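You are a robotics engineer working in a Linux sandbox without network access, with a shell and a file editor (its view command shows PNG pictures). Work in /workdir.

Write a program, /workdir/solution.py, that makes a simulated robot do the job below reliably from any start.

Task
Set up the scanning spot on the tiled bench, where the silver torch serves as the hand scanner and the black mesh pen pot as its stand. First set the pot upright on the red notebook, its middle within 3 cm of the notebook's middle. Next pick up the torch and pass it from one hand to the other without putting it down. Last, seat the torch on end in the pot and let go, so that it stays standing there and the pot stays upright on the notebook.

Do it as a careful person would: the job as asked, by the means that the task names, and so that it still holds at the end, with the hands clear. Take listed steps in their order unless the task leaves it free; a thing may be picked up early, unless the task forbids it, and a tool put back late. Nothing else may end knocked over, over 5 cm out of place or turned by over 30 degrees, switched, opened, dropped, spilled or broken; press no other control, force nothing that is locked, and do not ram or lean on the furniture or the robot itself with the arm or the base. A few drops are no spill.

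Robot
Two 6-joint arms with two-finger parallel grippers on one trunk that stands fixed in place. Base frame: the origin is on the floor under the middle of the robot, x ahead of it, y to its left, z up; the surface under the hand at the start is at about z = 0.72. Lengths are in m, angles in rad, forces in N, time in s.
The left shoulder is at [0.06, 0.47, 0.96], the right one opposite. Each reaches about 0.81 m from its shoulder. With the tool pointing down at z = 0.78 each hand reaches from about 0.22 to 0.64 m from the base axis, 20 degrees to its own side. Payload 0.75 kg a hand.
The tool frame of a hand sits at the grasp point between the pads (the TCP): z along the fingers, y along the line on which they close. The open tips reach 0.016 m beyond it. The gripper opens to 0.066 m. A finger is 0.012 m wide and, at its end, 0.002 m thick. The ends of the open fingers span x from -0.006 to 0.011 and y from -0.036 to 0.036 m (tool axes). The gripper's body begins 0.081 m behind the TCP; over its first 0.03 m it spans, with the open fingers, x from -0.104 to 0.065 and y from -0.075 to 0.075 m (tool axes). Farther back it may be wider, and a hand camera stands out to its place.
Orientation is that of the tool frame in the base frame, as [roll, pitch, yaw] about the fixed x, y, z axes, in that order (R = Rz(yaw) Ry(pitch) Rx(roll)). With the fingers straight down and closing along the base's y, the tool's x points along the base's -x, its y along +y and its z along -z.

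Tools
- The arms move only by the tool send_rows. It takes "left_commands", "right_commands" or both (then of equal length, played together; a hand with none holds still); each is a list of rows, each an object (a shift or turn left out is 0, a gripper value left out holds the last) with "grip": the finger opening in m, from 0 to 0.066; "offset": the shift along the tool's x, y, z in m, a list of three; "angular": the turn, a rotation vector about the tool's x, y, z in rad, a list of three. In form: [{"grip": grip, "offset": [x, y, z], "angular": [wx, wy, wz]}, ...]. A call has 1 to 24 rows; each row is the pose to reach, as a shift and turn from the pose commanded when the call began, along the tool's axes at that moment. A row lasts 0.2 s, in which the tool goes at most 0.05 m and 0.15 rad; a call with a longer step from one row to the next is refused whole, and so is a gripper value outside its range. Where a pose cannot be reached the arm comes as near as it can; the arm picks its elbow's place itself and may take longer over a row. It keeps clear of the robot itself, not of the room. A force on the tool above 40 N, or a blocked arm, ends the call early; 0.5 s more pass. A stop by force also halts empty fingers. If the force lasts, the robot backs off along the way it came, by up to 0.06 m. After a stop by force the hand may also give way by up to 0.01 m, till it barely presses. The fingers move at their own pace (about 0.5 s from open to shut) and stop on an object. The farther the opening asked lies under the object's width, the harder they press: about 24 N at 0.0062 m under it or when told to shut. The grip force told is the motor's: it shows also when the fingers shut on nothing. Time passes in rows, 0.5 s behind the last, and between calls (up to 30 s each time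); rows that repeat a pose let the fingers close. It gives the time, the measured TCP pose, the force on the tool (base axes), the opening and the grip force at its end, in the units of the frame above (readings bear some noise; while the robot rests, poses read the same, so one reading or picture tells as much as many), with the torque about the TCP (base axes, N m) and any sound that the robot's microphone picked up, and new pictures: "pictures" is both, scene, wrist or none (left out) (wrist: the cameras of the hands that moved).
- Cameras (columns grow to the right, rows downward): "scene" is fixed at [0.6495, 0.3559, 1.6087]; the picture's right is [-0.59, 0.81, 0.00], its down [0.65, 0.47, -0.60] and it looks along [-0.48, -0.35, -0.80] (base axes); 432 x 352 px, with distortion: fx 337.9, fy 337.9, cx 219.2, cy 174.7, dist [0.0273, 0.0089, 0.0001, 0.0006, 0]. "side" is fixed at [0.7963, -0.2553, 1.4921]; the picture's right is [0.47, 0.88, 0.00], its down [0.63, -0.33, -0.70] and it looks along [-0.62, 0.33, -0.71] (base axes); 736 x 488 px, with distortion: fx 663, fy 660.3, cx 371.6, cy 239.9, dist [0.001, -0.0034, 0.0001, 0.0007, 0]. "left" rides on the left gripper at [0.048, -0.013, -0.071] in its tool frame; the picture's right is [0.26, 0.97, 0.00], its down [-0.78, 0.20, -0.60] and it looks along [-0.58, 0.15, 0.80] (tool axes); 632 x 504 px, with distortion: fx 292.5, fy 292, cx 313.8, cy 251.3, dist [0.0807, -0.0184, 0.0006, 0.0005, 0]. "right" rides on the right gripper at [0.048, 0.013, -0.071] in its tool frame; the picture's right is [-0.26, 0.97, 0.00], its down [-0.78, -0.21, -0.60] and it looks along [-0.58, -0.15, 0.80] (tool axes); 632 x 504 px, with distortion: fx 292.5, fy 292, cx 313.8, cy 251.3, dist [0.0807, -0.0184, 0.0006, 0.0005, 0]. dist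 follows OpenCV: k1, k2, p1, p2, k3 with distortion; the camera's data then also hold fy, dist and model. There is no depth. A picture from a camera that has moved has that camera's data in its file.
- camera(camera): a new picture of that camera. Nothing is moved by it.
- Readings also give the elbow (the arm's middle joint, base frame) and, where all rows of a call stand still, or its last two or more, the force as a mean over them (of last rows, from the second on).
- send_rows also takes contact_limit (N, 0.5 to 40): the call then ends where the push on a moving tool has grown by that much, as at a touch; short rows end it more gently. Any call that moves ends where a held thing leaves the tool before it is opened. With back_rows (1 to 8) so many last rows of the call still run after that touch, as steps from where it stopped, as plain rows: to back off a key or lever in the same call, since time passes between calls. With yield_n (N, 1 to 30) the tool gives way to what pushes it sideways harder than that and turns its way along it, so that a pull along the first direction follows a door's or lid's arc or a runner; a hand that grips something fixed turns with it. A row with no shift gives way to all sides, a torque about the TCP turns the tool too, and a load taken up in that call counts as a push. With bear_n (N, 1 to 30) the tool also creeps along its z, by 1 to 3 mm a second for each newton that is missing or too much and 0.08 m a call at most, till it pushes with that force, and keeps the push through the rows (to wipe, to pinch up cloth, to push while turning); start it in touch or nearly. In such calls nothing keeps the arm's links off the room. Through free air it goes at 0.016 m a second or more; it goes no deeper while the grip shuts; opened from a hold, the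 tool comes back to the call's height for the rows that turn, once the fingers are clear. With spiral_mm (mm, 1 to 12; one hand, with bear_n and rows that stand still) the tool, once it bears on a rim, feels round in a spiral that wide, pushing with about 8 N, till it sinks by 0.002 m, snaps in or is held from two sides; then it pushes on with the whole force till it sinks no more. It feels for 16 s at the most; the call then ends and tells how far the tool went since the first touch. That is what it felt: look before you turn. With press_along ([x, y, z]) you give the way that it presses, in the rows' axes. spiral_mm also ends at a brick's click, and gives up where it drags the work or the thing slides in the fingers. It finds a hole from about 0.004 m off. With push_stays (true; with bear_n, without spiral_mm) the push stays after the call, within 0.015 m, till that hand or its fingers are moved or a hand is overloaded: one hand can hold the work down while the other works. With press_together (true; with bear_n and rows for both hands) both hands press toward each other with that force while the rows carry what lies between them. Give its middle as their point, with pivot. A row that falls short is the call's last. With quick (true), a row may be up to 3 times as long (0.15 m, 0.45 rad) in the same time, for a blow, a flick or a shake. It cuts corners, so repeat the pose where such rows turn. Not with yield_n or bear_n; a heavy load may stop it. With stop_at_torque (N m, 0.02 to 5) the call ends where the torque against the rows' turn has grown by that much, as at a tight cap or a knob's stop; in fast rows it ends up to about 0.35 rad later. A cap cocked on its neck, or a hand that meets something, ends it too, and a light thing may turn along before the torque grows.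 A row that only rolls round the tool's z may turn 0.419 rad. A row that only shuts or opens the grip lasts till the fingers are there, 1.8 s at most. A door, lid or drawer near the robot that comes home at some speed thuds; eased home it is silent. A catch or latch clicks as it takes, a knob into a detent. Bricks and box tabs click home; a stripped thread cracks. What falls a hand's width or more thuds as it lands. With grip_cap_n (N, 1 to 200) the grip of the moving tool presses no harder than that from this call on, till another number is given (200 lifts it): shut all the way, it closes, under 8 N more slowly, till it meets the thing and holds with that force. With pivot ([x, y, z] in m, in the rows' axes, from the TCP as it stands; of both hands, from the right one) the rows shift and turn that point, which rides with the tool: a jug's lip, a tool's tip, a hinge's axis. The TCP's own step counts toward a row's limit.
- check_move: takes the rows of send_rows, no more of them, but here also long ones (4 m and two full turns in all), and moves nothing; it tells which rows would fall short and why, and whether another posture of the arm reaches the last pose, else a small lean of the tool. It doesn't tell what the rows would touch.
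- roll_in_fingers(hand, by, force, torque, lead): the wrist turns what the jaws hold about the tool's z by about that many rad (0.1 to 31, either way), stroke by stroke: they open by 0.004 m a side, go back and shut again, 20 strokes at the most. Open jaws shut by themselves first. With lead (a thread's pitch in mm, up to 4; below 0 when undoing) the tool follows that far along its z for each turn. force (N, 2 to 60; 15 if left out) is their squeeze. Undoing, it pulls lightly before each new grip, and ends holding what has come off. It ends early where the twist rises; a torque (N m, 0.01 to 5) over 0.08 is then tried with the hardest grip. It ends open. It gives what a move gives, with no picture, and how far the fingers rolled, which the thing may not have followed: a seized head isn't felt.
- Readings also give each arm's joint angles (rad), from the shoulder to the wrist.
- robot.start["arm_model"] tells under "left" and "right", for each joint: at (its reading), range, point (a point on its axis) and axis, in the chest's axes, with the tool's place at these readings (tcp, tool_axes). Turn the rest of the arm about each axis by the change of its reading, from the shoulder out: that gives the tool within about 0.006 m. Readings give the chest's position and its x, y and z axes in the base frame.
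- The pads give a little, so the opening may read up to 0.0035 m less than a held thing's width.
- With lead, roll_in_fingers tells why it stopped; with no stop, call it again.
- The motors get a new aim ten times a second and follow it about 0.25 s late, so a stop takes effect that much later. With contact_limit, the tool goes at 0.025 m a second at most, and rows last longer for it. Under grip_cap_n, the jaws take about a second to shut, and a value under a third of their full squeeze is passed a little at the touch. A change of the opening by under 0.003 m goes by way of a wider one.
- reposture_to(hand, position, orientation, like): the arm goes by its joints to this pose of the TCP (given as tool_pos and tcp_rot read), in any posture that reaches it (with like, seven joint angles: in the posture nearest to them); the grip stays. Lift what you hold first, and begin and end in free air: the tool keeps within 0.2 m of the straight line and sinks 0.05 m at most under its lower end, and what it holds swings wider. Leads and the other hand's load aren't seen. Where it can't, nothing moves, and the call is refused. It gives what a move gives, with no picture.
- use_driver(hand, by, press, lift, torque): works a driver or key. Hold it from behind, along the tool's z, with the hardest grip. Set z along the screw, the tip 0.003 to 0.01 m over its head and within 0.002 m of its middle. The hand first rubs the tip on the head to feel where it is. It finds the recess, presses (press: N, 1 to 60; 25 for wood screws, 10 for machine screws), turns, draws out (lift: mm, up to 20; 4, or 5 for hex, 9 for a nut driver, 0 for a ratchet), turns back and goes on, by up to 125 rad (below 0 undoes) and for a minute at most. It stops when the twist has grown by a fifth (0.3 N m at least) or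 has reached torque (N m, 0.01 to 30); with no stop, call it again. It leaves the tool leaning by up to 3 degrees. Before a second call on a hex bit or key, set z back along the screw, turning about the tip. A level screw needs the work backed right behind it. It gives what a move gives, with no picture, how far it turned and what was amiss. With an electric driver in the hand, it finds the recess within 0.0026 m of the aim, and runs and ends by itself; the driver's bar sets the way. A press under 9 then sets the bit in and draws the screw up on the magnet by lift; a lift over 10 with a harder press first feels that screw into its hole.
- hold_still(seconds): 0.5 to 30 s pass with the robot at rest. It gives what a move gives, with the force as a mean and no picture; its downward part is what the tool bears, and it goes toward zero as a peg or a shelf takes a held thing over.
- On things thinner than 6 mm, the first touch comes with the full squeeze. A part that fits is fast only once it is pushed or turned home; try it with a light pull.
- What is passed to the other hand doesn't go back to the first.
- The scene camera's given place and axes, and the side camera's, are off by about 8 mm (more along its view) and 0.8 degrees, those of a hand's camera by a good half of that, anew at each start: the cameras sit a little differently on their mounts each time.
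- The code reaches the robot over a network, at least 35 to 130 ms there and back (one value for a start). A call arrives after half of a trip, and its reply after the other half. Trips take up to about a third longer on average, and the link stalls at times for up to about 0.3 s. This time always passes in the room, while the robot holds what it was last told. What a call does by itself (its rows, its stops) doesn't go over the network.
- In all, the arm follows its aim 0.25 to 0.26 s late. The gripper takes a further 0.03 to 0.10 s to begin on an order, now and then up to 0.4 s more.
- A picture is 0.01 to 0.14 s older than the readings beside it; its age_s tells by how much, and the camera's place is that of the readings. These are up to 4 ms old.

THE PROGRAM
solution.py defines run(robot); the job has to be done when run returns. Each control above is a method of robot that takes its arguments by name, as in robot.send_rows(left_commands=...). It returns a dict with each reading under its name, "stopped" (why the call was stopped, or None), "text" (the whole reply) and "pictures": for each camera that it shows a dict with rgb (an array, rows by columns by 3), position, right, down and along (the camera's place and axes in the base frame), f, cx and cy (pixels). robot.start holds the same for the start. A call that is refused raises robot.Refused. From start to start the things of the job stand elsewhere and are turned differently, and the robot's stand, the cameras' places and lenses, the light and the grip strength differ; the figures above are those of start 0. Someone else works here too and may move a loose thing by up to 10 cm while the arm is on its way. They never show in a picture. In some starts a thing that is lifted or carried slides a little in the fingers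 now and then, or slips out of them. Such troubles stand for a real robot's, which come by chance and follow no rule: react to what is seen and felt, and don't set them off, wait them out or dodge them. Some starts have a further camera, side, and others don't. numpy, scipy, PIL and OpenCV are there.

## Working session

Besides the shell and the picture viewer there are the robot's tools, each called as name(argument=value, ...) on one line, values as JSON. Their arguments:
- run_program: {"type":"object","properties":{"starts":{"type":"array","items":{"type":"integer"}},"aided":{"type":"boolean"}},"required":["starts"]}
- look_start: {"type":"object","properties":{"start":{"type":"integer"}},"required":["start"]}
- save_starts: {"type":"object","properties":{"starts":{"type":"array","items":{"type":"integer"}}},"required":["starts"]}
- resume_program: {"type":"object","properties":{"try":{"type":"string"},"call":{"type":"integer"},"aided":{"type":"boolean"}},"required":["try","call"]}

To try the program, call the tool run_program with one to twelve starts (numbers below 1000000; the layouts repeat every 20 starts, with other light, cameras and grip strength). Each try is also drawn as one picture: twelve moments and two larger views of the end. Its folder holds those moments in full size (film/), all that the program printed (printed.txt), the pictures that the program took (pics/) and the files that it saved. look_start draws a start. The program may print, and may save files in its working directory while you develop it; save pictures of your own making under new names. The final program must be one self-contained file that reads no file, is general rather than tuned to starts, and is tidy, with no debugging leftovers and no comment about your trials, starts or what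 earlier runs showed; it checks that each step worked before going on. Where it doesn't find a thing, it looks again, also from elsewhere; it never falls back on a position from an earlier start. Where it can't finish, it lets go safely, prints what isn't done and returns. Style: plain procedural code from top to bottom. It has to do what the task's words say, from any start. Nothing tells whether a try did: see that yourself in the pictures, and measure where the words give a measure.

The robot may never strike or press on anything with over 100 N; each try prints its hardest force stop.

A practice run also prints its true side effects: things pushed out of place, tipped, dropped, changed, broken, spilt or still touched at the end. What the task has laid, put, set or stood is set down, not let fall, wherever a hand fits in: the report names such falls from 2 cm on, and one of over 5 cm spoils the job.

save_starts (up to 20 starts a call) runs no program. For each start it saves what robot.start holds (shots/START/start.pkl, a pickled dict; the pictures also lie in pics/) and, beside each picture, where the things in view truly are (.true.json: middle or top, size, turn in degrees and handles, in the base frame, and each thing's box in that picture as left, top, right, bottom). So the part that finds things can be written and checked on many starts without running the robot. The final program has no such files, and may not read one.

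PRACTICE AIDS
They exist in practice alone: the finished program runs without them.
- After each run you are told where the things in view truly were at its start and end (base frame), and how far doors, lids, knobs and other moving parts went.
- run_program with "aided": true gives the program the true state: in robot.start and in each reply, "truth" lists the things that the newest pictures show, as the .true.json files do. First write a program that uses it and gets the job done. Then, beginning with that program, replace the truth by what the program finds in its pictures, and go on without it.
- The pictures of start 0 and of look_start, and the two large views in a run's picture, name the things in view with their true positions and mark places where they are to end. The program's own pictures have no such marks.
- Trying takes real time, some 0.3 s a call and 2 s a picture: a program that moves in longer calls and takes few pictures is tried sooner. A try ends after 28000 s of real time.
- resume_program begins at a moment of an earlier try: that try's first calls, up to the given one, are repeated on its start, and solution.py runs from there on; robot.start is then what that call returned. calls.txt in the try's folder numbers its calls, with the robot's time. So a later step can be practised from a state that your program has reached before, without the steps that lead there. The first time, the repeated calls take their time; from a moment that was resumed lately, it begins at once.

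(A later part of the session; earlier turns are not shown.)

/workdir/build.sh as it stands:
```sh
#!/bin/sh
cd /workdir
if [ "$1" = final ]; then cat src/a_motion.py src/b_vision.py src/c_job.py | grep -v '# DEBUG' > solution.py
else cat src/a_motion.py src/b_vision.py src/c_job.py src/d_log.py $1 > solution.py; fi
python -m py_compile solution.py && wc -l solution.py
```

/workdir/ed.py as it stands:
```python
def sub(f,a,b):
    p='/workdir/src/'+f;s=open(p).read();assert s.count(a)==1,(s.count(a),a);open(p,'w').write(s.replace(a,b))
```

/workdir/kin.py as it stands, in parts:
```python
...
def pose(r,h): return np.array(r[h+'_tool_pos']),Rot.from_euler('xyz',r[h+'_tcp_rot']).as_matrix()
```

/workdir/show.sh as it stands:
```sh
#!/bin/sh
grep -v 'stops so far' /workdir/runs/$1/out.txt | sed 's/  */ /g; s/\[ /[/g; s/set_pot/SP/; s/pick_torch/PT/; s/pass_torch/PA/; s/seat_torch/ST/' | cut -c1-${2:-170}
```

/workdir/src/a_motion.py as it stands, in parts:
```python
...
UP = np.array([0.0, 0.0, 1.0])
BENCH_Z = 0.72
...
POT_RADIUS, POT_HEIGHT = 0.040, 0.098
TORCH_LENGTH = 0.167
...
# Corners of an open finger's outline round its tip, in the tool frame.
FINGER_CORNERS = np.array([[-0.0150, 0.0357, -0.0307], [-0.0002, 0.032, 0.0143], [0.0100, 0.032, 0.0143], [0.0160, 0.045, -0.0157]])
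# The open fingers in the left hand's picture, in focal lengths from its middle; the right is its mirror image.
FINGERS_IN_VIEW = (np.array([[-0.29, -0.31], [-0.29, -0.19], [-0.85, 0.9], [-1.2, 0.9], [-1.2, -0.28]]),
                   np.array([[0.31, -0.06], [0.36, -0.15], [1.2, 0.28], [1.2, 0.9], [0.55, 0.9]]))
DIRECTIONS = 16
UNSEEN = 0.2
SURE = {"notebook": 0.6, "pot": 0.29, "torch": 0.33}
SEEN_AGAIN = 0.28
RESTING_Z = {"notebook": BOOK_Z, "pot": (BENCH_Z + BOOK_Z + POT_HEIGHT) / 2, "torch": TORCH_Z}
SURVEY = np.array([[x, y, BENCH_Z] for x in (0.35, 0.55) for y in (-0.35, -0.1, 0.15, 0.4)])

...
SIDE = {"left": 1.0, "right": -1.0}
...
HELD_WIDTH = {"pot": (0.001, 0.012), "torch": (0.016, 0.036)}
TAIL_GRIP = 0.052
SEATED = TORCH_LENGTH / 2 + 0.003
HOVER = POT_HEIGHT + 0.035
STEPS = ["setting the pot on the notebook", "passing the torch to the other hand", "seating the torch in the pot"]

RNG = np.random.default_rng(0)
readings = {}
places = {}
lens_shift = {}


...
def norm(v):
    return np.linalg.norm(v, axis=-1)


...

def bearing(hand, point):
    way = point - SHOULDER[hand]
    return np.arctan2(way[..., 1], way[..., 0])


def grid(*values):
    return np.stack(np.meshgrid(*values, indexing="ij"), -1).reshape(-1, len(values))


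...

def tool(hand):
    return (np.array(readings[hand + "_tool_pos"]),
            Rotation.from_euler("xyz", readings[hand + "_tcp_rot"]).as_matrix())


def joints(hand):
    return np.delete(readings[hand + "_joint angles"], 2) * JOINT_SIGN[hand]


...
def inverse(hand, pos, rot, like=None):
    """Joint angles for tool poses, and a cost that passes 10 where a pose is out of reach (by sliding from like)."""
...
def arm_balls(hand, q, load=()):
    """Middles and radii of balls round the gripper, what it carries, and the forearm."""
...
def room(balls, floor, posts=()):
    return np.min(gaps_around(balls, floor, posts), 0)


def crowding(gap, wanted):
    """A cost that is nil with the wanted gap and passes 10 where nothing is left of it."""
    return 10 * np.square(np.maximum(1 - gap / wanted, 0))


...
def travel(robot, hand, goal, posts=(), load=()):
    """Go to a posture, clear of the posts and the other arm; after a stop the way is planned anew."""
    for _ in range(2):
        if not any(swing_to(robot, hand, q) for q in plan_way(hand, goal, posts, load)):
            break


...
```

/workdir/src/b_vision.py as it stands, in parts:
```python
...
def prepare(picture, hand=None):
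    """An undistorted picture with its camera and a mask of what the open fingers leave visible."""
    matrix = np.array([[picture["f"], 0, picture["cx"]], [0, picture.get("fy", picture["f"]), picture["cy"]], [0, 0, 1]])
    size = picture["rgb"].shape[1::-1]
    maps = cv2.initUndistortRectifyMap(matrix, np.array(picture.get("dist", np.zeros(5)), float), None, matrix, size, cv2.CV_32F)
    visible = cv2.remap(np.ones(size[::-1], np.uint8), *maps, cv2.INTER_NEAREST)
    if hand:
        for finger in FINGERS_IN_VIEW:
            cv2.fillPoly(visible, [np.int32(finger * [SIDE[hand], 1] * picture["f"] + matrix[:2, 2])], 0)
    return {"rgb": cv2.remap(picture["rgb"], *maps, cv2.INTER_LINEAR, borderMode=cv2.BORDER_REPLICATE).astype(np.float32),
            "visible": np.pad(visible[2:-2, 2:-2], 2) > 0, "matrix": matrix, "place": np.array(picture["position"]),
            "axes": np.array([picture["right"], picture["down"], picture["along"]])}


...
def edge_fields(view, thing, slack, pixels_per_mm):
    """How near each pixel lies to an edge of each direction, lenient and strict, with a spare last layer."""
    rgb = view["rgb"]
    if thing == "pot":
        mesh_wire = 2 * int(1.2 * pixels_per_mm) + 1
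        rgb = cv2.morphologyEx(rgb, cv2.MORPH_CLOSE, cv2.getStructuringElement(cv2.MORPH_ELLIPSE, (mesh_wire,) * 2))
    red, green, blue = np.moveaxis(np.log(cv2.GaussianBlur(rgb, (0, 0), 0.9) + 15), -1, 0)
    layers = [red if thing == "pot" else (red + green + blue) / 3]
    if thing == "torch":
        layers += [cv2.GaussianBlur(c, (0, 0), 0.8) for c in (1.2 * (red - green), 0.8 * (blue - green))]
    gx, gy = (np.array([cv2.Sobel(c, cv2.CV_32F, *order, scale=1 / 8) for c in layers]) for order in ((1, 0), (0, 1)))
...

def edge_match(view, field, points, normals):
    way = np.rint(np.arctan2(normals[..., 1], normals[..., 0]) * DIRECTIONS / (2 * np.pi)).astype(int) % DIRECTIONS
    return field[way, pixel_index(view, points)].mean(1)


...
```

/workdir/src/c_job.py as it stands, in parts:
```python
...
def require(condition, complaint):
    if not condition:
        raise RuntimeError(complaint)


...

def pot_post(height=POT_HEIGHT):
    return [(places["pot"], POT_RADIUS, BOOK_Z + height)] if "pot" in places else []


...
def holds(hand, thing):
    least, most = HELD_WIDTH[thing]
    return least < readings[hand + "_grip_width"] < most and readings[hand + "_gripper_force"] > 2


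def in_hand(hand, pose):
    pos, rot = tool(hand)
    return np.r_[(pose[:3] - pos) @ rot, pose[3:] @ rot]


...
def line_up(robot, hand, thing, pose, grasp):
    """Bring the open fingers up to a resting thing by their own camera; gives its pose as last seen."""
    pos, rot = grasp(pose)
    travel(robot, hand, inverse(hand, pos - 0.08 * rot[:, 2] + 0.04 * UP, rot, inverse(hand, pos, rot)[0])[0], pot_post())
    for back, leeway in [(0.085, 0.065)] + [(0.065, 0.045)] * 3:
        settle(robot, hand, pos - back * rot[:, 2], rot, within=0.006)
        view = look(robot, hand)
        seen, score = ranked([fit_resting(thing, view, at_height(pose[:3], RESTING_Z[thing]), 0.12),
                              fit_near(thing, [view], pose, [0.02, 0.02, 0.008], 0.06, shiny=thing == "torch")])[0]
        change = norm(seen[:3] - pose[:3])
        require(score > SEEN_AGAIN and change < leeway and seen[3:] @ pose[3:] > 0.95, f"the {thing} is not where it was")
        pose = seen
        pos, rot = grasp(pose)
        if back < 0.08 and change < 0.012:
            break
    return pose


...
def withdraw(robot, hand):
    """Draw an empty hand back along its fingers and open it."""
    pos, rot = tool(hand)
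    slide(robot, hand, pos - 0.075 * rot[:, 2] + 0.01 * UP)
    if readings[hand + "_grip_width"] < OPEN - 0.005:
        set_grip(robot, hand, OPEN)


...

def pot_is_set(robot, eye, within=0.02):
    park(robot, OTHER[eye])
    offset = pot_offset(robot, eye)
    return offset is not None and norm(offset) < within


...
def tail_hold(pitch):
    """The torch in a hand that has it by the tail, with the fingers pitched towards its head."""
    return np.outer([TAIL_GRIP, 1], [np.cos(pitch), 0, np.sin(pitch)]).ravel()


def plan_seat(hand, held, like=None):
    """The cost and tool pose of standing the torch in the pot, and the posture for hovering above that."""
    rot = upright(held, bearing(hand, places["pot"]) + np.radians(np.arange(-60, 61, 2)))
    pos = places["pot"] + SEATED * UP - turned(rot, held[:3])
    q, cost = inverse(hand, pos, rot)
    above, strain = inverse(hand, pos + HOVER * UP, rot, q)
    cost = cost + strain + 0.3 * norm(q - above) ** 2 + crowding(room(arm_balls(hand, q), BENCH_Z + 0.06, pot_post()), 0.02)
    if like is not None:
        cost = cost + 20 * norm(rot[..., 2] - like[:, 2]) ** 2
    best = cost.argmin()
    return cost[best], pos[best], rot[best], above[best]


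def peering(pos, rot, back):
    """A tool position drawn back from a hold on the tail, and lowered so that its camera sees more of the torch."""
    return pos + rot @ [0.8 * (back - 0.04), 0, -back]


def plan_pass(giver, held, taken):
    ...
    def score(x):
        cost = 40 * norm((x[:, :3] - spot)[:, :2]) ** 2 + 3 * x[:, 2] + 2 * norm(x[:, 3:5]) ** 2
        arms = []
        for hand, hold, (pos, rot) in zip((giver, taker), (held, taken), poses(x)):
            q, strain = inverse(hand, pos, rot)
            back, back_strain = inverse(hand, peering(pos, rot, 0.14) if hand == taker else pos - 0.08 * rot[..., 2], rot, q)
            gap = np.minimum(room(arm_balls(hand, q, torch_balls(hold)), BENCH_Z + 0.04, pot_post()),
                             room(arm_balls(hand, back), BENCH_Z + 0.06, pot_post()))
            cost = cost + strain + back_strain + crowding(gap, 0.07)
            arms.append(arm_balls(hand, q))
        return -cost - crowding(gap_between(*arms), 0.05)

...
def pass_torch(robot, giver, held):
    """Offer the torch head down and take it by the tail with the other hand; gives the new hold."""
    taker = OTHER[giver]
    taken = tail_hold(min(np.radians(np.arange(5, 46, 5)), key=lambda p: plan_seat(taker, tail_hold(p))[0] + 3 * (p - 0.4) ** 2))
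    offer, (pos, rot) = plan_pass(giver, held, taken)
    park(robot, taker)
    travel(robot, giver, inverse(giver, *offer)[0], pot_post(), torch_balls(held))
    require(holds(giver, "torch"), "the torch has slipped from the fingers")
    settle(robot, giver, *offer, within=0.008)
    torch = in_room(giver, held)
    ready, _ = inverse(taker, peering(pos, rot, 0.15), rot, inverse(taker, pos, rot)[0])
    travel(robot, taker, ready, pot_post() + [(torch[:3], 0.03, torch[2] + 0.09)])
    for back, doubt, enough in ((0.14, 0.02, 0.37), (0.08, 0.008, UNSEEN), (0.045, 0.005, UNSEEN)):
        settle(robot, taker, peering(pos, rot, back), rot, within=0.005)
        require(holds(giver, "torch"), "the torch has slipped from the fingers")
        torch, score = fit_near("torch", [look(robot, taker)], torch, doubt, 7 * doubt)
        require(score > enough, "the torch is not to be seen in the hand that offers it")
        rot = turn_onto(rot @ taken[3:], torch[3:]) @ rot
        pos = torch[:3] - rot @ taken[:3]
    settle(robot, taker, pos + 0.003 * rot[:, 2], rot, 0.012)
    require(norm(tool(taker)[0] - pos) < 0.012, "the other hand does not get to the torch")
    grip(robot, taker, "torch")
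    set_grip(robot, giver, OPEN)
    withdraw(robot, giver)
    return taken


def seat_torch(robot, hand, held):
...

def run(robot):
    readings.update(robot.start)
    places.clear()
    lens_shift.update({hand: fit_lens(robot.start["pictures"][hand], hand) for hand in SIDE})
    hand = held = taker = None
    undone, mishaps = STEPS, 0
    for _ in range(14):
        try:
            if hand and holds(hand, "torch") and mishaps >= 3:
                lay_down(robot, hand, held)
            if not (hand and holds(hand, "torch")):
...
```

```bash
cd /workdir && python - <<'E'
from ed import sub
A,B,C='a_motion.py','b_vision.py','c_job.py'
sub(A,'''FINGER_CORNERS = np.array([[-0.0150, 0.0357, -0.0307], [-0.0002, 0.032, 0.0143], [0.0100, 0.032, 0.0143], [0.0160, 0.045, -0.0157]])
''','''FINGER_CORNERS = np.array([[-0.0150, 0.0357, -0.0307], [-0.0002, 0.032, 0.0143],
                           [0.0100, 0.032, 0.0143], [0.0160, 0.045, -0.0157]])
''')
sub(A,'''DIRECTIONS = 16
UNSEEN = 0.2
SURE = {"notebook": 0.6, "pot": 0.29, "torch": 0.33}
SEEN_AGAIN = 0.28
''','''DIRECTIONS = 16
# Scores of an outline: where it is hidden, for a thing to count as found, and for it to count as still there.
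UNSEEN = 0.2
SURE = {"notebook": 0.6, "pot": 0.29, "torch": 0.33}
SEEN_AGAIN = 0.28
''')
sub(A,'''TAIL_GRIP = 0.052
SEATED = TORCH_LENGTH / 2 + 0.003
HOVER = POT_HEIGHT + 0.035
''','''TAIL_GRIP = 0.052  # From the torch's middle to where the second hand takes it.
SEATED = TORCH_LENGTH / 2 + 0.003  # From the pot's foot to the middle of the torch that stands in it.
HOVER = POT_HEIGHT + 0.035  # How far above its seat the torch waits.
''')
sub(A,'''readings = {}
places = {}
lens_shift = {}
''','''readings = {}  # The robot's latest reply.
places = {}  # Where the pot stands and first stood, and where the torch lay.
lens_shift = {}  # How far each hand's camera sits off its given place.
''')
sub(A,'''def bearing(hand, point):
''','''def bearing(hand, point):
    """The heading from an arm's shoulder to a point."""
''')
sub(A,'''def grid(*values):
''','''def grid(*values):
    """All combinations of the values, one in each row."""
''')
sub(A,'''def tool(hand):
''','''def tool(hand):
    """The TCP and the tool's axes as last read."""
''')
sub(A,'''def joints(hand):
''','''def joints(hand):
    """The six moving joints as last read, with the same signs for both arms."""
''')
sub(B,'''    matrix = np.array([[picture["f"], 0, picture["cx"]], [0, picture.get("fy", picture["f"]), picture["cy"]], [0, 0, 1]])
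    size = picture["rgb"].shape[1::-1]
    maps = cv2.initUndistortRectifyMap(matrix, np.array(picture.get("dist", np.zeros(5)), float), None, matrix, size, cv2.CV_32F)
''','''    fx, fy = picture["f"], picture.get("fy", picture["f"])
    matrix = np.array([[fx, 0, picture["cx"]], [0, fy, picture["cy"]], [0, 0, 1]])
    size, distortion = picture["rgb"].shape[1::-1], np.array(picture.get("dist", np.zeros(5)), float)
    maps = cv2.initUndistortRectifyMap(matrix, distortion, None, matrix, size, cv2.CV_32F)
    rgb = cv2.remap(picture["rgb"], *maps, cv2.INTER_LINEAR, borderMode=cv2.BORDER_REPLICATE)
''')
sub(B,'''[SIDE[hand], 1] * picture["f"] + matrix''','''[SIDE[hand], 1] * fx + matrix''')
sub(B,'''    return {"rgb": cv2.remap(picture["rgb"], *maps, cv2.INTER_LINEAR, borderMode=cv2.BORDER_REPLICATE).astype(np.float32),
            "visible": np.pad(visible[2:-2, 2:-2], 2) > 0, "matrix": matrix, "place": np.array(picture["position"]),
            "axes": np.array([picture["right"], picture["down"], picture["along"]])}
''','''    return {"rgb": np.float32(rgb), "visible": np.pad(visible[2:-2, 2:-2], 2) > 0, "matrix": matrix,
            "place": np.array(picture["position"]),
            "axes": np.array([picture["right"], picture["down"], picture["along"]])}
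''')
sub(B,'''    """How near each pixel lies to an edge of each direction, lenient and strict, with a spare last layer."""
''','''    """How near each pixel lies to an edge of each direction, lenient and strict; the last layer is left for shine."""
''')
sub(B,'''def edge_match(view, field, points, normals):
''','''def edge_match(view, field, points, normals):
    """How well, on average, outline points lie on edges of their own direction."""
''')
sub(C,'''    travel(robot, hand, inverse(hand, pos - 0.08 * rot[:, 2] + 0.04 * UP, rot, inverse(hand, pos, rot)[0])[0], pot_post())
''','''    ready, _ = inverse(hand, pos - 0.08 * rot[:, 2] + 0.04 * UP, rot, inverse(hand, pos, rot)[0])
    travel(robot, hand, ready, pot_post())
''')
sub(C,'''        require(score > SEEN_AGAIN and change < leeway and seen[3:] @ pose[3:] > 0.95, f"the {thing} is not where it was")
''','''        require(score > SEEN_AGAIN and change < leeway and seen[3:] @ pose[3:] > 0.95,
                f"the {thing} is not where it was")
''')
sub(C,'''    cost = cost + strain + 0.3 * norm(q - above) ** 2 + crowding(room(arm_balls(hand, q), BENCH_Z + 0.06, pot_post()), 0.02)
''','''    gap = room(arm_balls(hand, q), BENCH_Z + 0.06, pot_post())
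    cost = cost + strain + 0.3 * norm(q - above) ** 2 + crowding(gap, 0.02)
''')
sub(C,'''            back, back_strain = inverse(hand, peering(pos, rot, 0.14) if hand == taker else pos - 0.08 * rot[..., 2], rot, q)
''','''            drawn_back = peering(pos, rot, 0.14) if hand == taker else pos - 0.08 * rot[..., 2]
            back, back_strain = inverse(hand, drawn_back, rot, q)
''')
sub(C,'''    taken = tail_hold(min(np.radians(np.arange(5, 46, 5)), key=lambda p: plan_seat(taker, tail_hold(p))[0] + 3 * (p - 0.4) ** 2))
''','''    pitches = np.radians(np.arange(5, 46, 5))
    taken = tail_hold(min(pitches, key=lambda pitch: plan_seat(taker, tail_hold(pitch))[0] + 3 * (pitch - 0.4) ** 2))
''')
sub(C,'''    withdraw(robot, giver)
    return taken
''','''    withdraw(robot, giver)
    require(holds(taker, "torch"), "the other hand has not kept hold of the torch")
    return taken
''')
sub(C,'''def pot_post(height=POT_HEIGHT):
''','''def pot_post(height=POT_HEIGHT):
    """The pot, once it is found, as a list of posts to keep clear of."""
''')
sub(C,'''def in_hand(hand, pose):
''','''def in_hand(hand, pose):
    """A thing's pose in the tool frame: its hold."""
''')
sub(C,'''def pot_is_set(robot, eye, within=0.02):
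''','''def pot_is_set(robot, eye, within=0.02):
    """Whether the pot is seen upright on the middle of the notebook."""
''')
sub(C,'''def run(robot):
''','''def run(robot):
    """Work through the steps; after a mishap, go on from what the hands hold and the cameras show."""
''')
E
./build.sh final; awk 'length>120' solution.py; sed -n '/^def stand_back/,$p' solution.py
```

```text
975 solution.py
def stand_back(robot):
    """After a mishap, set a held pot down, draw the empty hands back and lift a held torch clear of the pot."""
    for hand in sorted(SIDE, key=lambda hand: holds(hand, "torch")):
        pos, rot = tool(hand)
        if holds(hand, "torch"):
            settle(robot, hand, at_height(pos, max(pos[2], BOOK_Z + HOVER + SEATED + TAIL_GRIP)), rot, 0.01, 0.015)
        elif holds(hand, "pot"):
            touch_down(robot, hand)
            release_pot(robot, hand)
        elif not parked(hand):
            withdraw(robot, hand)


def run(robot):
    """Work through the steps; after a mishap, go on from what the hands hold and the cameras show."""
    readings.update(robot.start)
    places.clear()
    lens_shift.update({hand: fit_lens(robot.start["pictures"][hand], hand) for hand in SIDE})
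    hand = held = taker = None
    undone, mishaps = STEPS, 0
    for _ in range(14):
        try:
            if hand and holds(hand, "torch") and mishaps >= 3:
                lay_down(robot, hand, held)
            if not (hand and holds(hand, "torch")):
                if taker and torch_stands(robot, OTHER[taker]):
                    undone = [] if pot_is_set(robot, OTHER[taker], 0.03) else STEPS[:1]
                    break
                undone = STEPS
                set_pot(robot)
                undone = STEPS[1:]
                hand, held = pick_torch(robot, taker)
                mishaps = 0
            if hand != taker:
                held = pass_torch(robot, hand, held)
                hand = taker = OTHER[hand]
            undone = STEPS[2:]
            seat_torch(robot, hand, held)
        except (RuntimeError, robot.Refused) as mishap:
            print(f"Trying again: {mishap}.")
            mishaps += 1
            stand_back(robot)
    if hand and holds(hand, "torch"):
        lay_down(robot, hand, held)
    for hand in SIDE:
        park(robot, hand)
    print("Not done: " + "; ".join(undone) + "." if undone else "Done.")
```

```bash
cd /workdir && cat > x_fail.py <<'E'

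_require=require;_N={'the torch is not to be seen in the hand that offers it':3,'the torch is not to be seen over the pot':3}
def require(c,m):
    if _N.get(m,0)>0: _N[m]-=1;c=False
    _require(c,m)
E
./build.sh x_fail.py
```

```text
1030 solution.py
```

run_program(starts=[87,91,89], aided=true)

```text
start 87: the program ran to its end; ended at 394 s after 245 calls; force stops 0; side effects: none; picture: runs/020_start87/film.png
truly, at the start (base frame, m): pen pot middle [0.424, -0.123, 0.769], turned -58.0 degrees; notebook middle [0.47, 0.059, 0.726], turned -99.0 degrees; torch middle [0.441, 0.236, 0.742], turned 33.0 degrees; low wooden cupboard middle [1.197, -0.912, 0.95], turned -90.0 degrees; marker pen middle [0.48, 0.386, 0.729], turned 0.0 degrees
truly, at the end (base frame, m): pen pot middle [0.463, 0.051, 0.782], turned -75.0 degrees; notebook middle [0.47, 0.059, 0.726], turned -99.0 degrees; torch middle [0.462, 0.06, 0.819], turned -82.0 degrees; low wooden cupboard middle [1.197, -0.912, 0.95], turned -90.0 degrees; marker pen middle [0.48, 0.386, 0.729], turned 0.0 degrees; first lid wing of the open box middle [0.523, 0.593, 0.819], turned to 6.0 degrees (shut 90.0, open 0.0); tuck flap of the open box middle [0.533, 0.68, 0.884], turned to 4.0 degrees (shut 90.0, open 0.0); first side wall of the open box middle [0.465, 0.608, 0.748], turned to 90.0 degrees (shut 90.0, open 0.0); lid of the open box middle [0.525, 0.68, 0.823], turned to -8.0 degrees (shut 90.0, open -10.0)
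truly, parts that move: first lid wing of the open box turns from 90 (shut) to 0 (open) degrees: 6 at the start, 6 to 6 on the way, 6 at the end; tuck flap of the open box turns from 90 (shut) to 0 (open) degrees: 4 at the start, 4 to 4 on the way, 4 at the end; first side wall of the open box turns from 90 (shut) to 0 (open) degrees: 90 at the start, 90 to 90 on the way, 90 at the end; lid of the open box turns from 90 (shut) to -10 (open) degrees: -8 at the start, -8 to -8 on the way, -8 at the end; rim fold of the open box turns from 90 (shut) to 0 (open) degrees: 90 at the start, 90 to 90 on the way, 90 at the end; locking flap of the open box turns from 90 (shut) to 0 (open) degrees: 90 at the start, 90 to 90 on the way, 90 at the end; front wall of the open box turns from 90 (shut) to 0 (open) degrees: 90 at the start, 90 to 90 on the way, 90 at the end; back wall of the open box turns from 90 (shut) to 0 (open) degrees: 90 at the start, 90 to 90 on the way, 90 at the end
Trying again: the torch is not to be seen in the hand that offers it.
Trying again: the torch is not to be seen in the hand that offers it.
Trying again: the torch is not to be seen in the hand that offers it.
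Trying again: the torch is not to be seen over the pot.
Trying again: the torch is not to be seen over the pot.
Trying again: the torch is not to be seen over the pot.
Done.

start 91: the program ran to its end; ended at 370 s after 230 calls; force stops 0; side effects: none; picture: runs/020_start91/film.png
truly, at the start (base frame, m): pen pot middle [0.308, -0.214, 0.769], turned 74.0 degrees; notebook middle [0.386, 0.016, 0.726], turned -127.0 degrees; torch middle [0.528, 0.151, 0.742], turned -154.0 degrees; low wooden cupboard middle [0.202, -1.208, 0.95], turned -135.0 degrees; striped cushion middle [0.547, -0.344, 0.75]; marker pen middle [0.624, 0.228, 0.729], turned -45.0 degrees
truly, at the end (base frame, m): pen pot middle [0.396, 0.014, 0.782], turned 87.0 degrees; notebook middle [0.386, 0.016, 0.726], turned -127.0 degrees; torch middle [0.396, 0.022, 0.819], turned -80.0 degrees; low wooden cupboard middle [0.202, -1.208, 0.95], turned -135.0 degrees; striped cushion middle [0.547, -0.344, 0.75]; marker pen middle [0.624, 0.228, 0.729], turned -45.0 degrees
truly, parts that move: first side wall of the open box turns from 90 (shut) to 0 (open) degrees: 90 at the start, 90 to 90 on the way, 90 at the end; first front ear of the open box turns from 90 (shut) to 0 (open) degrees: 90 at the start, 90 to 90 on the way, 90 at the end; rim fold of the open box turns from 90 (shut) to 0 (open) degrees: 90 at the start, 90 to 90 on the way, 90 at the end; front wall of the open box turns from 90 (shut) to 0 (open) degrees: 90 at the start, 90 to 90 on the way, 90 at the end; back wall of the open box turns from 90 (shut) to 0 (open) degrees: 90 at the start, 90 to 90 on the way, 90 at the end; first lid wing of the open box turns from 90 (shut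) to 0 (open) degrees: 6 at the start, 6 to 6 on the way, 6 at the end; first back ear of the open box turns from 90 (shut) to 0 (open) degrees: 90 at the start, 90 to 90 on the way, 90 at the end; lid of the open box turns from 90 (shut) to -10 (open) degrees: -8 at the start, -8 to -8 on the way, -8 at the end
Trying again: the torch is not to be seen in the hand that offers it.
Trying again: the torch is not to be seen in the hand that offers it.
Trying again: the torch is not to be seen in the hand that offers it.
Trying again: the torch is not to be seen over the pot.
Trying again: the torch is not to be seen over the pot.
Trying again: the torch is not to be seen over the pot.
Done.

start 89: the program ran to its end; ended at 474 s after 290 calls; force stops 2, the hardest at 40 N; side effects: none; picture: runs/020_start89/film.png
truly, at the start (base frame, m): pen pot middle [0.317, 0.052, 0.769], turned -166.0 degrees; notebook middle [0.328, 0.242, 0.726], turned -62.0 degrees; torch middle [0.336, 0.443, 0.742], turned -153.0 degrees; low wooden cupboard middle [1.047, -0.662, 0.95], turned -90.0 degrees; marker pen middle [0.33, 0.546, 0.729], turned 0.0 degrees
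truly, at the end (base frame, m): pen pot middle [0.322, 0.229, 0.782], turned -127.0 degrees; notebook middle [0.327, 0.246, 0.726], turned -64.0 degrees; torch middle [0.326, 0.236, 0.819], turned 170.0 degrees; low wooden cupboard middle [1.047, -0.662, 0.95], turned -90.0 degrees; marker pen middle [0.33, 0.546, 0.729], turned 0.0 degrees; upper wooden drawer middle [0.722, -0.659, 1.063], slid to 0.0 (shut 0.0, open 0.28)
truly, parts that move: upper wooden drawer slides from 0 (shut) to 280 (open) mm: 0 at the start, 0 to 0 on the way, 0 at the end; first lid wing of the open box turns from 90 (shut) to 0 (open) degrees: 6 at the start, 6 to 6 on the way, 6 at the end; first side wall of the open box turns from 90 (shut) to 0 (open) degrees: 90 at the start, 90 to 90 on the way, 90 at the end
Trying again: the pot is not where it was.
Trying again: the torch is not to be seen in the hand that offers it.
Trying again: the torch is not to be seen in the hand that offers it.
Trying again: the torch is not to be seen in the hand that offers it.
Trying again: the torch has slipped from the fingers.
 235.6 STOP stopped in row 2 (left hand): the held thing left the tool; the commanded pose is now the measured one
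Trying again: the torch is not to be seen over the pot.
Trying again: the torch is not to be seen over the pot.
Trying again: the torch is not to be seen over the pot.
 360.5 STOP stopped (right hand): the force on the tool passed its limit at 40 N (the readings are from after the sto
 373.1 STOP stopped in row 1 (right hand): the force on the tool passed its limit at 40 N (the readings are from afte
Done.
```

```bash
cd /workdir && ./show.sh 020_start89 190 | awk '/^ ?[0-9]+\.[0-9] /{t=$1} (t>222&&t<240)||(t>345&&t<380)' | grep -v FIT
```

```text
 223.4 PT>settle rows l [325 62 774] g66.1 F[-7 12 4] p[331 237 782]t0 t[324 56 742]t0 
 225.0 PT rows l [328 59 745] g66.1 F[2 -2 4] p[331 237 782]t0 t[324 56 742]t0 
 227.2 PT>touch_down rows l [328 60 734] g66.0 F[-4 6 12] p[331 237 782]t0 t[324 56 742]t0 
 229.4 PT>touch_down rows l [328 60 734] g66.1 F[-3 8 10] p[331 237 782]t0 t[324 56 742]t0 
 230.4 PT rows l [327 61 734] g66.1 F[6 -7 -5] p[331 237 782]t0 t[324 56 742]t0 
 232.0 PT>grip rows l [326 62 734] g26.0 F[9 -14 -1] p[331 237 782]t0 t[326 58 742]t2 
 234.8 PT rows l [322 66 912] g0.1 F[-1 1 -9] p[331 237 782]t0 t[298 -17 737]t149 
Trying again: the torch has slipped from the fingers.
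 235.6 withdraw rows l [323 65 916] g0.1 F[4 -7 4] p[331 237 782]t0 t[297 -18 736]t143 STOP stopped in row 2 (left hand): the held thing left the tool; the commanded pose is now the measured
 237.2 withdraw rows l [323 65 916] g65.9 F[4 -5 3] p[331 237 782]t0 t[297 -18 736]t143 
 346.2 ST>travel repo r [337 251 997] g24.6 F[-11 -22 -1] p[331 237 782]t0 t[344 240 947]t96 
 347.2 ST>settle rows r [336 252 1008] g24.6 F[8 23 0] p[331 237 782]t0 t[346 244 958]t96 
 350.0 ST>travel repo l [204 415 968] g66.1 F[6 -4 5] p[331 237 782]t0 t[345 244 956]t96 
 351.8 ST>travel repo l [211 298 966] g66.1 F[-2 8 -3] p[331 237 782]t0 t[345 244 956]t96 
Trying again: the torch is not to be seen over the pot.
 355.4 withdraw rows l [173 302 1037] g66.1 F[3 -1 -9] p[331 237 782]t0 t[345 244 956]t96 
 357.2 lay_down>park>travel repo l [244 312 1124] g66.1 F[-4 5 -10] p[331 237 782]t0 t[345 244 956]t96 
 358.6 lay_down>park>travel repo l [401 345 1100] g66.1 F[-12 5 -9] p[331 237 782]t0 t[345 244 956]t96 
refused 0.7108171611855614
 360.5 lay_down>travel repo r [380 211 966] g24.6 F[-15 -26 0] p[331 237 782]t0 t[374 196 918]t105 STOP stopped (right hand): the force on the tool passed its limit at 40 N (the readings are
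 362.4 lay_down>travel repo r [386 96 946] g24.3 F[14 24 0] p[330 238 782]t0 t[347 84 919]t117 
 363.9 lay_down>travel repo r [357 -37 854] g24.3 F[3 4 3] p[330 238 782]t0 t[306 -27 856]t88 
 365.7 lay_down rows r [353 -40 758] g24.3 F[5 6 3] p[330 238 782]t0 t[303 -28 761]t87 
 367.9 lay_down>touch_down rows r [353 -40 742] g24.4 F[-1 -2 6] p[330 238 782]t0 t[303 -28 748]t87 
 370.1 lay_down>touch_down rows r [353 -41 734] g24.5 F[-7 -11 10] p[330 238 782]t0 t[303 -29 743]t87 
 372.3 lay_down>touch_down rows r [353 -41 734] g24.5 F[-6 -9 9] p[330 238 782]t0 t[303 -29 743]t87 
 373.1 lay_down rows r [352 -43 734] g40.0 F[0 -2 1] p[330 238 782]t0 t[306 -25 739]t72 STOP stopped in row 1 (right hand): the force on the tool passed its limit at 40 N (the readings are f
 374.5 lay_down rows r [352 -42 735] g66.0 F[0 2 1] p[330 238 782]t0 t[306 -25 739]t72 
 376.3 lay_down>withdraw rows r [355 -48 803] g66.0 F[-2 -2 -9] p[330 238 782]t0 t[306 -25 739]t72 
 378.4 torch_stands>park>travel repo r [408 -341 1095] g66.0 F[14 6 6] p[330 238 782]t0 t[306 -25 739]t72 
```

```bash
cd /workdir && ./build.sh final && grep -nE 'DEBUG|truth|open\(|pickle' solution.py; cp solution.py solution_v1.py
```

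```text
975 solution.py
```

run_program(starts=[100,101,102,103,104,105,106,107,108,109])

```text
start 100: the program ran to its end; ended at 174 s after 113 calls; force stops 0; side effects: none; picture: runs/021_start100/film.png
truly, at the start (base frame, m): pen pot middle [0.287, -0.212, 0.769], turned -15.0 degrees; notebook middle [0.362, 0.087, 0.726], turned 0.0 degrees; torch middle [0.405, 0.297, 0.742], turned 45.0 degrees; low wooden cupboard middle [1.047, -0.862, 0.95], turned -90.0 degrees; marker pen middle [0.33, 0.429, 0.729], turned 0.0 degrees
truly, at the end (base frame, m): pen pot middle [0.355, 0.086, 0.782], turned -27.0 degrees; notebook middle [0.362, 0.087, 0.726], turned 0.0 degrees; torch middle [0.352, 0.09, 0.819], turned -73.0 degrees; low wooden cupboard middle [1.047, -0.862, 0.95], turned -90.0 degrees; marker pen middle [0.33, 0.429, 0.729], turned 0.0 degrees
truly, parts that move: first side wall of the open box turns from 90 (shut) to 0 (open) degrees: 90 at the start, 90 to 90 on the way, 90 at the end
Done.

start 101: the program ran to its end; ended at 164 s after 102 calls; force stops 0; side effects: none; picture: runs/021_start101/film.png
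truly, at the start (base frame, m): pen pot middle [0.396, -0.203, 0.769], turned -86.0 degrees; notebook middle [0.305, 0.031, 0.726], turned 6.0 degrees; torch middle [0.296, 0.343, 0.742], turned -158.0 degrees; low wooden cupboard middle [1.047, -0.762, 0.95], turned -90.0 degrees; striped cushion middle [0.68, 0.093, 0.75]; marker pen middle [0.33, 0.439, 0.729], turned 0.0 degrees
truly, at the end (base frame, m): pen pot middle [0.307, 0.045, 0.782], turned -68.0 degrees; notebook middle [0.305, 0.031, 0.726], turned 6.0 degrees; torch middle [0.304, 0.048, 0.819], turned -68.0 degrees; low wooden cupboard middle [1.047, -0.762, 0.95], turned -90.0 degrees; marker pen middle [0.33, 0.439, 0.729], turned 0.0 degrees
truly, parts that move: first lid wing of the open box turns from 90 (shut) to 0 (open) degrees: 6 at the start, 6 to 6 on the way, 6 at the end; first side wall of the open box turns from 90 (shut) to 0 (open) degrees: 90 at the start, 90 to 90 on the way, 90 at the end; first back ear of the open box turns from 90 (shut) to 0 (open) degrees: 90 at the start, 90 to 90 on the way, 90 at the end
Done.

start 102: the program ran to its end; ended at 154 s after 96 calls; force stops 0; side effects: none; picture: runs/021_start102/film.png
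truly, at the start (base frame, m): pen pot middle [0.365, -0.157, 0.769], turned 86.0 degrees; notebook middle [0.399, 0.076, 0.726], turned -10.0 degrees; torch middle [0.412, 0.246, 0.742], turned -169.0 degrees; low wooden cupboard middle [1.147, -1.062, 0.95], turned -90.0 degrees; first lid wing of the open box middle [0.473, 0.444, 0.819], turned to 6.0 degrees (shut 90.0, open 0.0); marker pen middle [0.43, 0.419, 0.729], turned 0.0 degrees; first side wall of the open box middle [0.415, 0.458, 0.748], turned to 90.0 degrees (shut 90.0, open 0.0); first front ear of the open box middle [0.364, 0.478, 0.749], turned to 90.0 degrees (shut 90.0, open 0.0)
truly, at the end (base frame, m): pen pot middle [0.408, 0.075, 0.782], turned 96.0 degrees; notebook middle [0.399, 0.076, 0.726], turned -10.0 degrees; torch middle [0.406, 0.079, 0.819], turned -72.0 degrees; low wooden cupboard middle [1.147, -1.062, 0.95], turned -90.0 degrees; tuck flap of the open box middle [0.483, 0.53, 0.884], turned to 4.0 degrees (shut 90.0, open 0.0); first lid wing of the open box middle [0.473, 0.444, 0.819], turned to 6.0 degrees (shut 90.0, open 0.0); lid of the open box middle [0.475, 0.53, 0.823], turned to -8.0 degrees (shut 90.0, open -10.0); first side wall of the open box middle [0.415, 0.458, 0.748], turned to 90.0 degrees (shut 90.0, open 0.0); rim fold of the open box middle [0.364, 0.53, 0.775], turned to 90.0 degrees (shut 90.0, open 0.0); marker pen middle [0.43, 0.419, 0.729], turned 0.0 degrees; locking flap of the open box middle [0.366, 0.53, 0.748], turned to 90.0 degrees (shut 90.0, open 0.0); front wall of the open box middle [0.362, 0.53, 0.748], turned to 90.0 degrees (shut 90.0, open 0.0); back wall of the open box middle [0.468, 0.53, 0.748], turned to 90.0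 degrees (shut 90.0, open 0.0); open cardboard box middle [0.415, 0.53, 0.721], turned -180.0 degrees; second side wall of the open box middle [0.415, 0.602, 0.748], turned to 90.0 degrees (shut 90.0, open 0.0)
truly, parts that move: first lid wing of the open box turns from 90 (shut) to 0 (open) degrees: 6 at the start, 6 to 6 on the way, 6 at the end; first side wall of the open box turns from 90 (shut) to 0 (open) degrees: 90 at the start, 90 to 90 on the way, 90 at the end; first front ear of the open box turns from 90 (shut) to 0 (open) degrees: 90 at the start, 90 to 90 on the way, 90 at the end; tuck flap of the open box turns from 90 (shut) to 0 (open) degrees: 4 at the start, 4 to 4 on the way, 4 at the end; first back ear of the open box turns from 90 (shut) to 0 (open) degrees: 90 at the start, 90 to 90 on the way, 90 at the end; lid of the open box turns from 90 (shut) to -10 (open) degrees: -8 at the start, -8 to -8 on the way, -8 at the end; rim fold of the open box turns from 90 (shut) to 0 (open) degrees: 90 at the start, 90 to 90 on the way, 90 at the end; locking flap of the open box turns from 90 (shut) to 0 (open) degrees: 90 at the start, 90 to 90 on the way, 90 at the end
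Done.

start 103: the program ran to its end; ended at 240 s after 166 calls; force stops 0; side effects: none; picture: runs/021_start103/film.png
truly, at the start (base frame, m): pen pot middle [0.323, -0.211, 0.769], turned 63.0 degrees; notebook middle [0.447, 0.014, 0.726], turned 46.0 degrees; torch middle [0.562, 0.148, 0.742], turned 123.0 degrees; low wooden cupboard middle [0.202, -1.208, 0.95], turned -135.0 degrees
truly, at the end (base frame, m): pen pot middle [0.445, 0.01, 0.782], turned 61.0 degrees; notebook middle [0.448, 0.015, 0.726], turned 46.0 degrees; torch middle [0.447, 0.006, 0.819], turned 158.0 degrees; low wooden cupboard middle [0.202, -1.208, 0.95], turned -135.0 degrees; striped cushion middle [0.547, -0.344, 0.75]; marker pen middle [0.606, 0.21, 0.729], turned -45.0 degrees
truly, parts that move: first side wall of the open box turns from 90 (shut) to 0 (open) degrees: 90 at the start, 90 to 90 on the way, 90 at the end; rim fold of the open box turns from 90 (shut) to 0 (open) degrees: 90 at the start, 90 to 90 on the way, 90 at the end; first lid wing of the open box turns from 90 (shut) to 0 (open) degrees: 6 at the start, 6 to 6 on the way, 6 at the end; first front ear of the open box turns from 90 (shut) to 0 (open) degrees: 90 at the start, 90 to 90 on the way, 90 at the end; first back ear of the open box turns from 90 (shut) to 0 (open) degrees: 90 at the start, 90 to 90 on the way, 90 at the end; lid of the open box turns from 90 (shut) to -10 (open) degrees: -8 at the start, -8 to -8 on the way, -8 at the end; locking flap of the open box turns from 90 (shut) to 0 (open) degrees: 90 at the start, 90 to 90 on the way, 90 at the end; front wall of the open box turns from 90 (shut) to 0 (open) degrees: 90 at the start, 90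 to 90 on the way, 90 at the end
Trying again: the torch has slipped from the fingers.
Done.

start 104: the program ran to its end; ended at 187 s after 119 calls; force stops 0; side effects: none; picture: runs/021_start104/film.png
truly, at the start (base frame, m): pen pot middle [0.342, -0.019, 0.769], turned -105.0 degrees; notebook middle [0.285, 0.193, 0.726], turned 73.0 degrees; torch middle [0.322, 0.488, 0.742], turned -135.0 degrees; low wooden cupboard middle [0.997, -0.762, 0.95], turned -90.0 degrees; marker pen middle [0.28, 0.586, 0.729], turned 0.0 degrees; first lid wing of the open box middle [0.323, 0.744, 0.819], turned to 6.0 degrees (shut 90.0, open 0.0); upper wooden drawer middle [0.672, -0.759, 1.063], slid to 0.0 (shut 0.0, open 0.28); lower wooden drawer middle [0.672, -0.759, 0.909], slid to 0.0 (shut 0.0, open 0.28); tuck flap of the open box middle [0.333, 0.83, 0.884], turned to 4.0 degrees (shut 90.0, open 0.0)
truly, at the end (base frame, m): pen pot middle [0.289, 0.19, 0.782], turned -90.0 degrees; notebook middle [0.285, 0.193, 0.726], turned 72.0 degrees; torch middle [0.279, 0.193, 0.819], turned -25.0 degrees; low wooden cupboard middle [0.997, -0.762, 0.95], turned -90.0 degrees
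truly, parts that move: first lid wing of the open box turns from 90 (shut) to 0 (open) degrees: 6 at the start, 6 to 6 on the way, 6 at the end; upper wooden drawer slides from 0 (shut) to 280 (open) mm: 0 at the start, 0 to 0 on the way, 0 at the end; lower wooden drawer slides from 0 (shut) to 280 (open) mm: 0 at the start, 0 to 0 on the way, 0 at the end; tuck flap of the open box turns from 90 (shut) to 0 (open) degrees: 4 at the start, 4 to 4 on the way, 4 at the end; first side wall of the open box turns from 90 (shut) to 0 (open) degrees: 90 at the start, 90 to 90 on the way, 90 at the end; lid of the open box turns from 90 (shut) to -10 (open) degrees: -8 at the start, -8 to -8 on the way, -8 at the end; rim fold of the open box turns from 90 (shut) to 0 (open) degrees: 90 at the start, 90 to 90 on the way, 90 at the end; locking flap of the open box turns from 90 (shut) to 0 (open) degrees: 90 at the start, 90 to 90 on the way, 90 at the end
Trying again: the pot is not where it was.
Done.

start 105: the program ran to its end; ended at 150 s after 97 calls; force stops 0; side effects: none; picture: runs/021_start105/film.png
truly, at the start (base frame, m): pen pot middle [0.333, -0.203, 0.769], turned -131.0 degrees; notebook middle [0.428, 0.008, 0.726], turned 99.0 degrees; torch middle [0.629, 0.206, 0.742], turned 176.0 degrees; low wooden cupboard middle [0.237, -1.173, 0.95], turned -135.0 degrees; striped cushion middle [0.583, -0.309, 0.75]
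truly, at the end (base frame, m): pen pot middle [0.434, 0.005, 0.782], turned -124.0 degrees; notebook middle [0.428, 0.008, 0.726], turned 99.0 degrees; torch middle [0.434, 0.007, 0.819], turned -92.0 degrees; low wooden cupboard middle [0.237, -1.173, 0.95], turned -135.0 degrees; striped cushion middle [0.583, -0.309, 0.75]
truly, parts that move: first lid wing of the open box turns from 90 (shut) to 0 (open) degrees: 6 at the start, 6 to 6 on the way, 6 at the end; tuck flap of the open box turns from 90 (shut) to 0 (open) degrees: 4 at the start, 4 to 4 on the way, 4 at the end; lid of the open box turns from 90 (shut) to -10 (open) degrees: -8 at the start, -8 to -8 on the way, -8 at the end; first side wall of the open box turns from 90 (shut) to 0 (open) degrees: 90 at the start, 90 to 90 on the way, 90 at the end; first front ear of the open box turns from 90 (shut) to 0 (open) degrees: 90 at the start, 90 to 90 on the way, 90 at the end; rim fold of the open box turns from 90 (shut) to 0 (open) degrees: 90 at the start, 90 to 90 on the way, 90 at the end; front wall of the open box turns from 90 (shut) to 0 (open) degrees: 90 at the start, 90 to 90 on the way, 90 at the end; second side wall of the open box turns from 90 (shut) to 0 (open) degrees: 90 at the start, 90 to 90 on the way, 90 at the end
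Done.

start 106: the program ran to its end; ended at 151 s after 99 calls; force stops 0; side effects: none; picture: runs/021_start106/film.png
truly, at the start (base frame, m): pen pot middle [0.33, -0.078, 0.769], turned -175.0 degrees; notebook middle [0.536, 0.147, 0.726], turned -112.0 degrees; torch middle [0.716, 0.23, 0.742], turned -69.0 degrees; low wooden cupboard middle [0.237, -1.173, 0.95], turned -135.0 degrees
truly, at the end (base frame, m): pen pot middle [0.534, 0.128, 0.782], turned -147.0 degrees; notebook middle [0.536, 0.147, 0.726], turned -112.0 degrees; torch middle [0.535, 0.135, 0.819], turned -89.0 degrees; low wooden cupboard middle [0.237, -1.173, 0.95], turned -135.0 degrees; striped cushion middle [0.582, -0.309, 0.75]
truly, parts that move: first lid wing of the open box turns from 90 (shut) to 0 (open) degrees: 6 at the start, 6 to 6 on the way, 6 at the end; first side wall of the open box turns from 90 (shut) to 0 (open) degrees: 90 at the start, 90 to 90 on the way, 90 at the end; first back ear of the open box turns from 90 (shut) to 0 (open) degrees: 90 at the start, 90 to 90 on the way, 90 at the end; lid of the open box turns from 90 (shut) to -10 (open) degrees: -8 at the start, -8 to -8 on the way, -8 at the end; tuck flap of the open box turns from 90 (shut) to 0 (open) degrees: 4 at the start, 4 to 4 on the way, 4 at the end; rim fold of the open box turns from 90 (shut) to 0 (open) degrees: 90 at the start, 90 to 90 on the way, 90 at the end; locking flap of the open box turns from 90 (shut) to 0 (open) degrees: 90 at the start, 90 to 90 on the way, 90 at the end; front wall of the open box turns from 90 (shut) to 0 (open) degrees: 90 at the start, 90 to 90 on the way, 90 at the end
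Done.

start 107: the program ran to its end; ended at 233 s after 155 calls; force stops 0; side effects: none; picture: runs/021_start107/film.png
truly, at the start (base frame, m): pen pot middle [0.424, -0.123, 0.769], turned -58.0 degrees; notebook middle [0.47, 0.059, 0.726], turned -99.0 degrees; torch middle [0.441, 0.236, 0.742], turned 33.0 degrees; low wooden cupboard middle [1.197, -0.912, 0.95], turned -90.0 degrees; marker pen middle [0.48, 0.386, 0.729], turned 0.0 degrees
truly, at the end (base frame, m): pen pot middle [0.458, 0.062, 0.782], turned 9.0 degrees; notebook middle [0.47, 0.059, 0.726], turned -99.0 degrees; torch middle [0.456, 0.067, 0.819], turned -79.0 degrees; low wooden cupboard middle [1.197, -0.912, 0.95], turned -90.0 degrees; marker pen middle [0.48, 0.386, 0.729], turned 0.0 degrees
truly, parts that move: first lid wing of the open box turns from 90 (shut) to 0 (open) degrees: 6 at the start, 6 to 6 on the way, 6 at the end; tuck flap of the open box turns from 90 (shut) to 0 (open) degrees: 4 at the start, 4 to 4 on the way, 4 at the end; first side wall of the open box turns from 90 (shut) to 0 (open) degrees: 90 at the start, 90 to 90 on the way, 90 at the end
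Trying again: the pot is not on the middle of the notebook.
Done.

start 108: the program ran to its end; ended at 168 s after 108 calls; force stops 0; side effects: none; picture: runs/021_start108/film.png
truly, at the start (base frame, m): pen pot middle [0.494, -0.249, 0.769], turned 143.0 degrees; notebook middle [0.41, 0.075, 0.726], turned 30.0 degrees; torch middle [0.493, 0.291, 0.742], turned -150.0 degrees; low wooden cupboard middle [1.147, -0.962, 0.95], turned -90.0 degrees; marker pen middle [0.43, 0.379, 0.729], turned 0.0 degrees
truly, at the end (base frame, m): pen pot middle [0.411, 0.07, 0.782], turned 127.0 degrees; notebook middle [0.41, 0.075, 0.726], turned 30.0 degrees; torch middle [0.408, 0.075, 0.819], turned -56.0 degrees; low wooden cupboard middle [1.147, -0.962, 0.95], turned -90.0 degrees; first lid wing of the open box middle [0.473, 0.543, 0.819], turned to 6.0 degrees (shut 90.0, open 0.0); tuck flap of the open box middle [0.483, 0.63, 0.884], turned to 4.0 degrees (shut 90.0, open 0.0); marker pen middle [0.43, 0.379, 0.729], turned 0.0 degrees; lid of the open box middle [0.475, 0.63, 0.823], turned to -8.0 degrees (shut 90.0, open -10.0); first side wall of the open box middle [0.415, 0.558, 0.748], turned to 90.0 degrees (shut 90.0, open 0.0); rim fold of the open box middle [0.364, 0.63, 0.775], turned to 90.0 degrees (shut 90.0, open 0.0)
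truly, parts that move: first lid wing of the open box turns from 90 (shut) to 0 (open) degrees: 6 at the start, 6 to 6 on the way, 6 at the end; tuck flap of the open box turns from 90 (shut) to 0 (open) degrees: 4 at the start, 4 to 4 on the way, 4 at the end; lid of the open box turns from 90 (shut) to -10 (open) degrees: -8 at the start, -8 to -8 on the way, -8 at the end; first side wall of the open box turns from 90 (shut) to 0 (open) degrees: 90 at the start, 90 to 90 on the way, 90 at the end; rim fold of the open box turns from 90 (shut) to 0 (open) degrees: 90 at the start, 90 to 90 on the way, 90 at the end; locking flap of the open box turns from 90 (shut) to 0 (open) degrees: 90 at the start, 90 to 90 on the way, 90 at the end; front wall of the open box turns from 90 (shut) to 0 (open) degrees: 90 at the start, 90 to 90 on the way, 90 at the end; back wall of the open box turns from 90 (shut) to 0 (open) degrees: 90 at the start, 90 to 90 on the way, 90 at the end
Done.

start 109: the program ran to its end; ended at 190 s after 125 calls; force stops 0; side effects: none; picture: runs/021_start109/film.png
truly, at the start (base frame, m): pen pot middle [0.317, 0.052, 0.769], turned -166.0 degrees; notebook middle [0.328, 0.242, 0.726], turned -62.0 degrees; torch middle [0.336, 0.443, 0.742], turned -153.0 degrees; low wooden cupboard middle [1.047, -0.662, 0.95], turned -90.0 degrees; marker pen middle [0.33, 0.546, 0.729], turned 0.0 degrees
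truly, at the end (base frame, m): pen pot middle [0.334, 0.231, 0.782], turned -142.0 degrees; notebook middle [0.328, 0.242, 0.726], turned -62.0 degrees; torch middle [0.33, 0.236, 0.819], turned -51.0 degrees; low wooden cupboard middle [1.047, -0.662, 0.95], turned -90.0 degrees; marker pen middle [0.33, 0.546, 0.729], turned 0.0 degrees; upper wooden drawer middle [0.722, -0.659, 1.063], slid to 0.0 (shut 0.0, open 0.28)
truly, parts that move: upper wooden drawer slides from 0 (shut) to 280 (open) mm: 0 at the start, 0 to 0 on the way, 0 at the end; first lid wing of the open box turns from 90 (shut) to 0 (open) degrees: 6 at the start, 6 to 6 on the way, 6 at the end; first side wall of the open box turns from 90 (shut) to 0 (open) degrees: 90 at the start, 90 to 90 on the way, 90 at the end
Trying again: the torch is not where it was.
Done.
```

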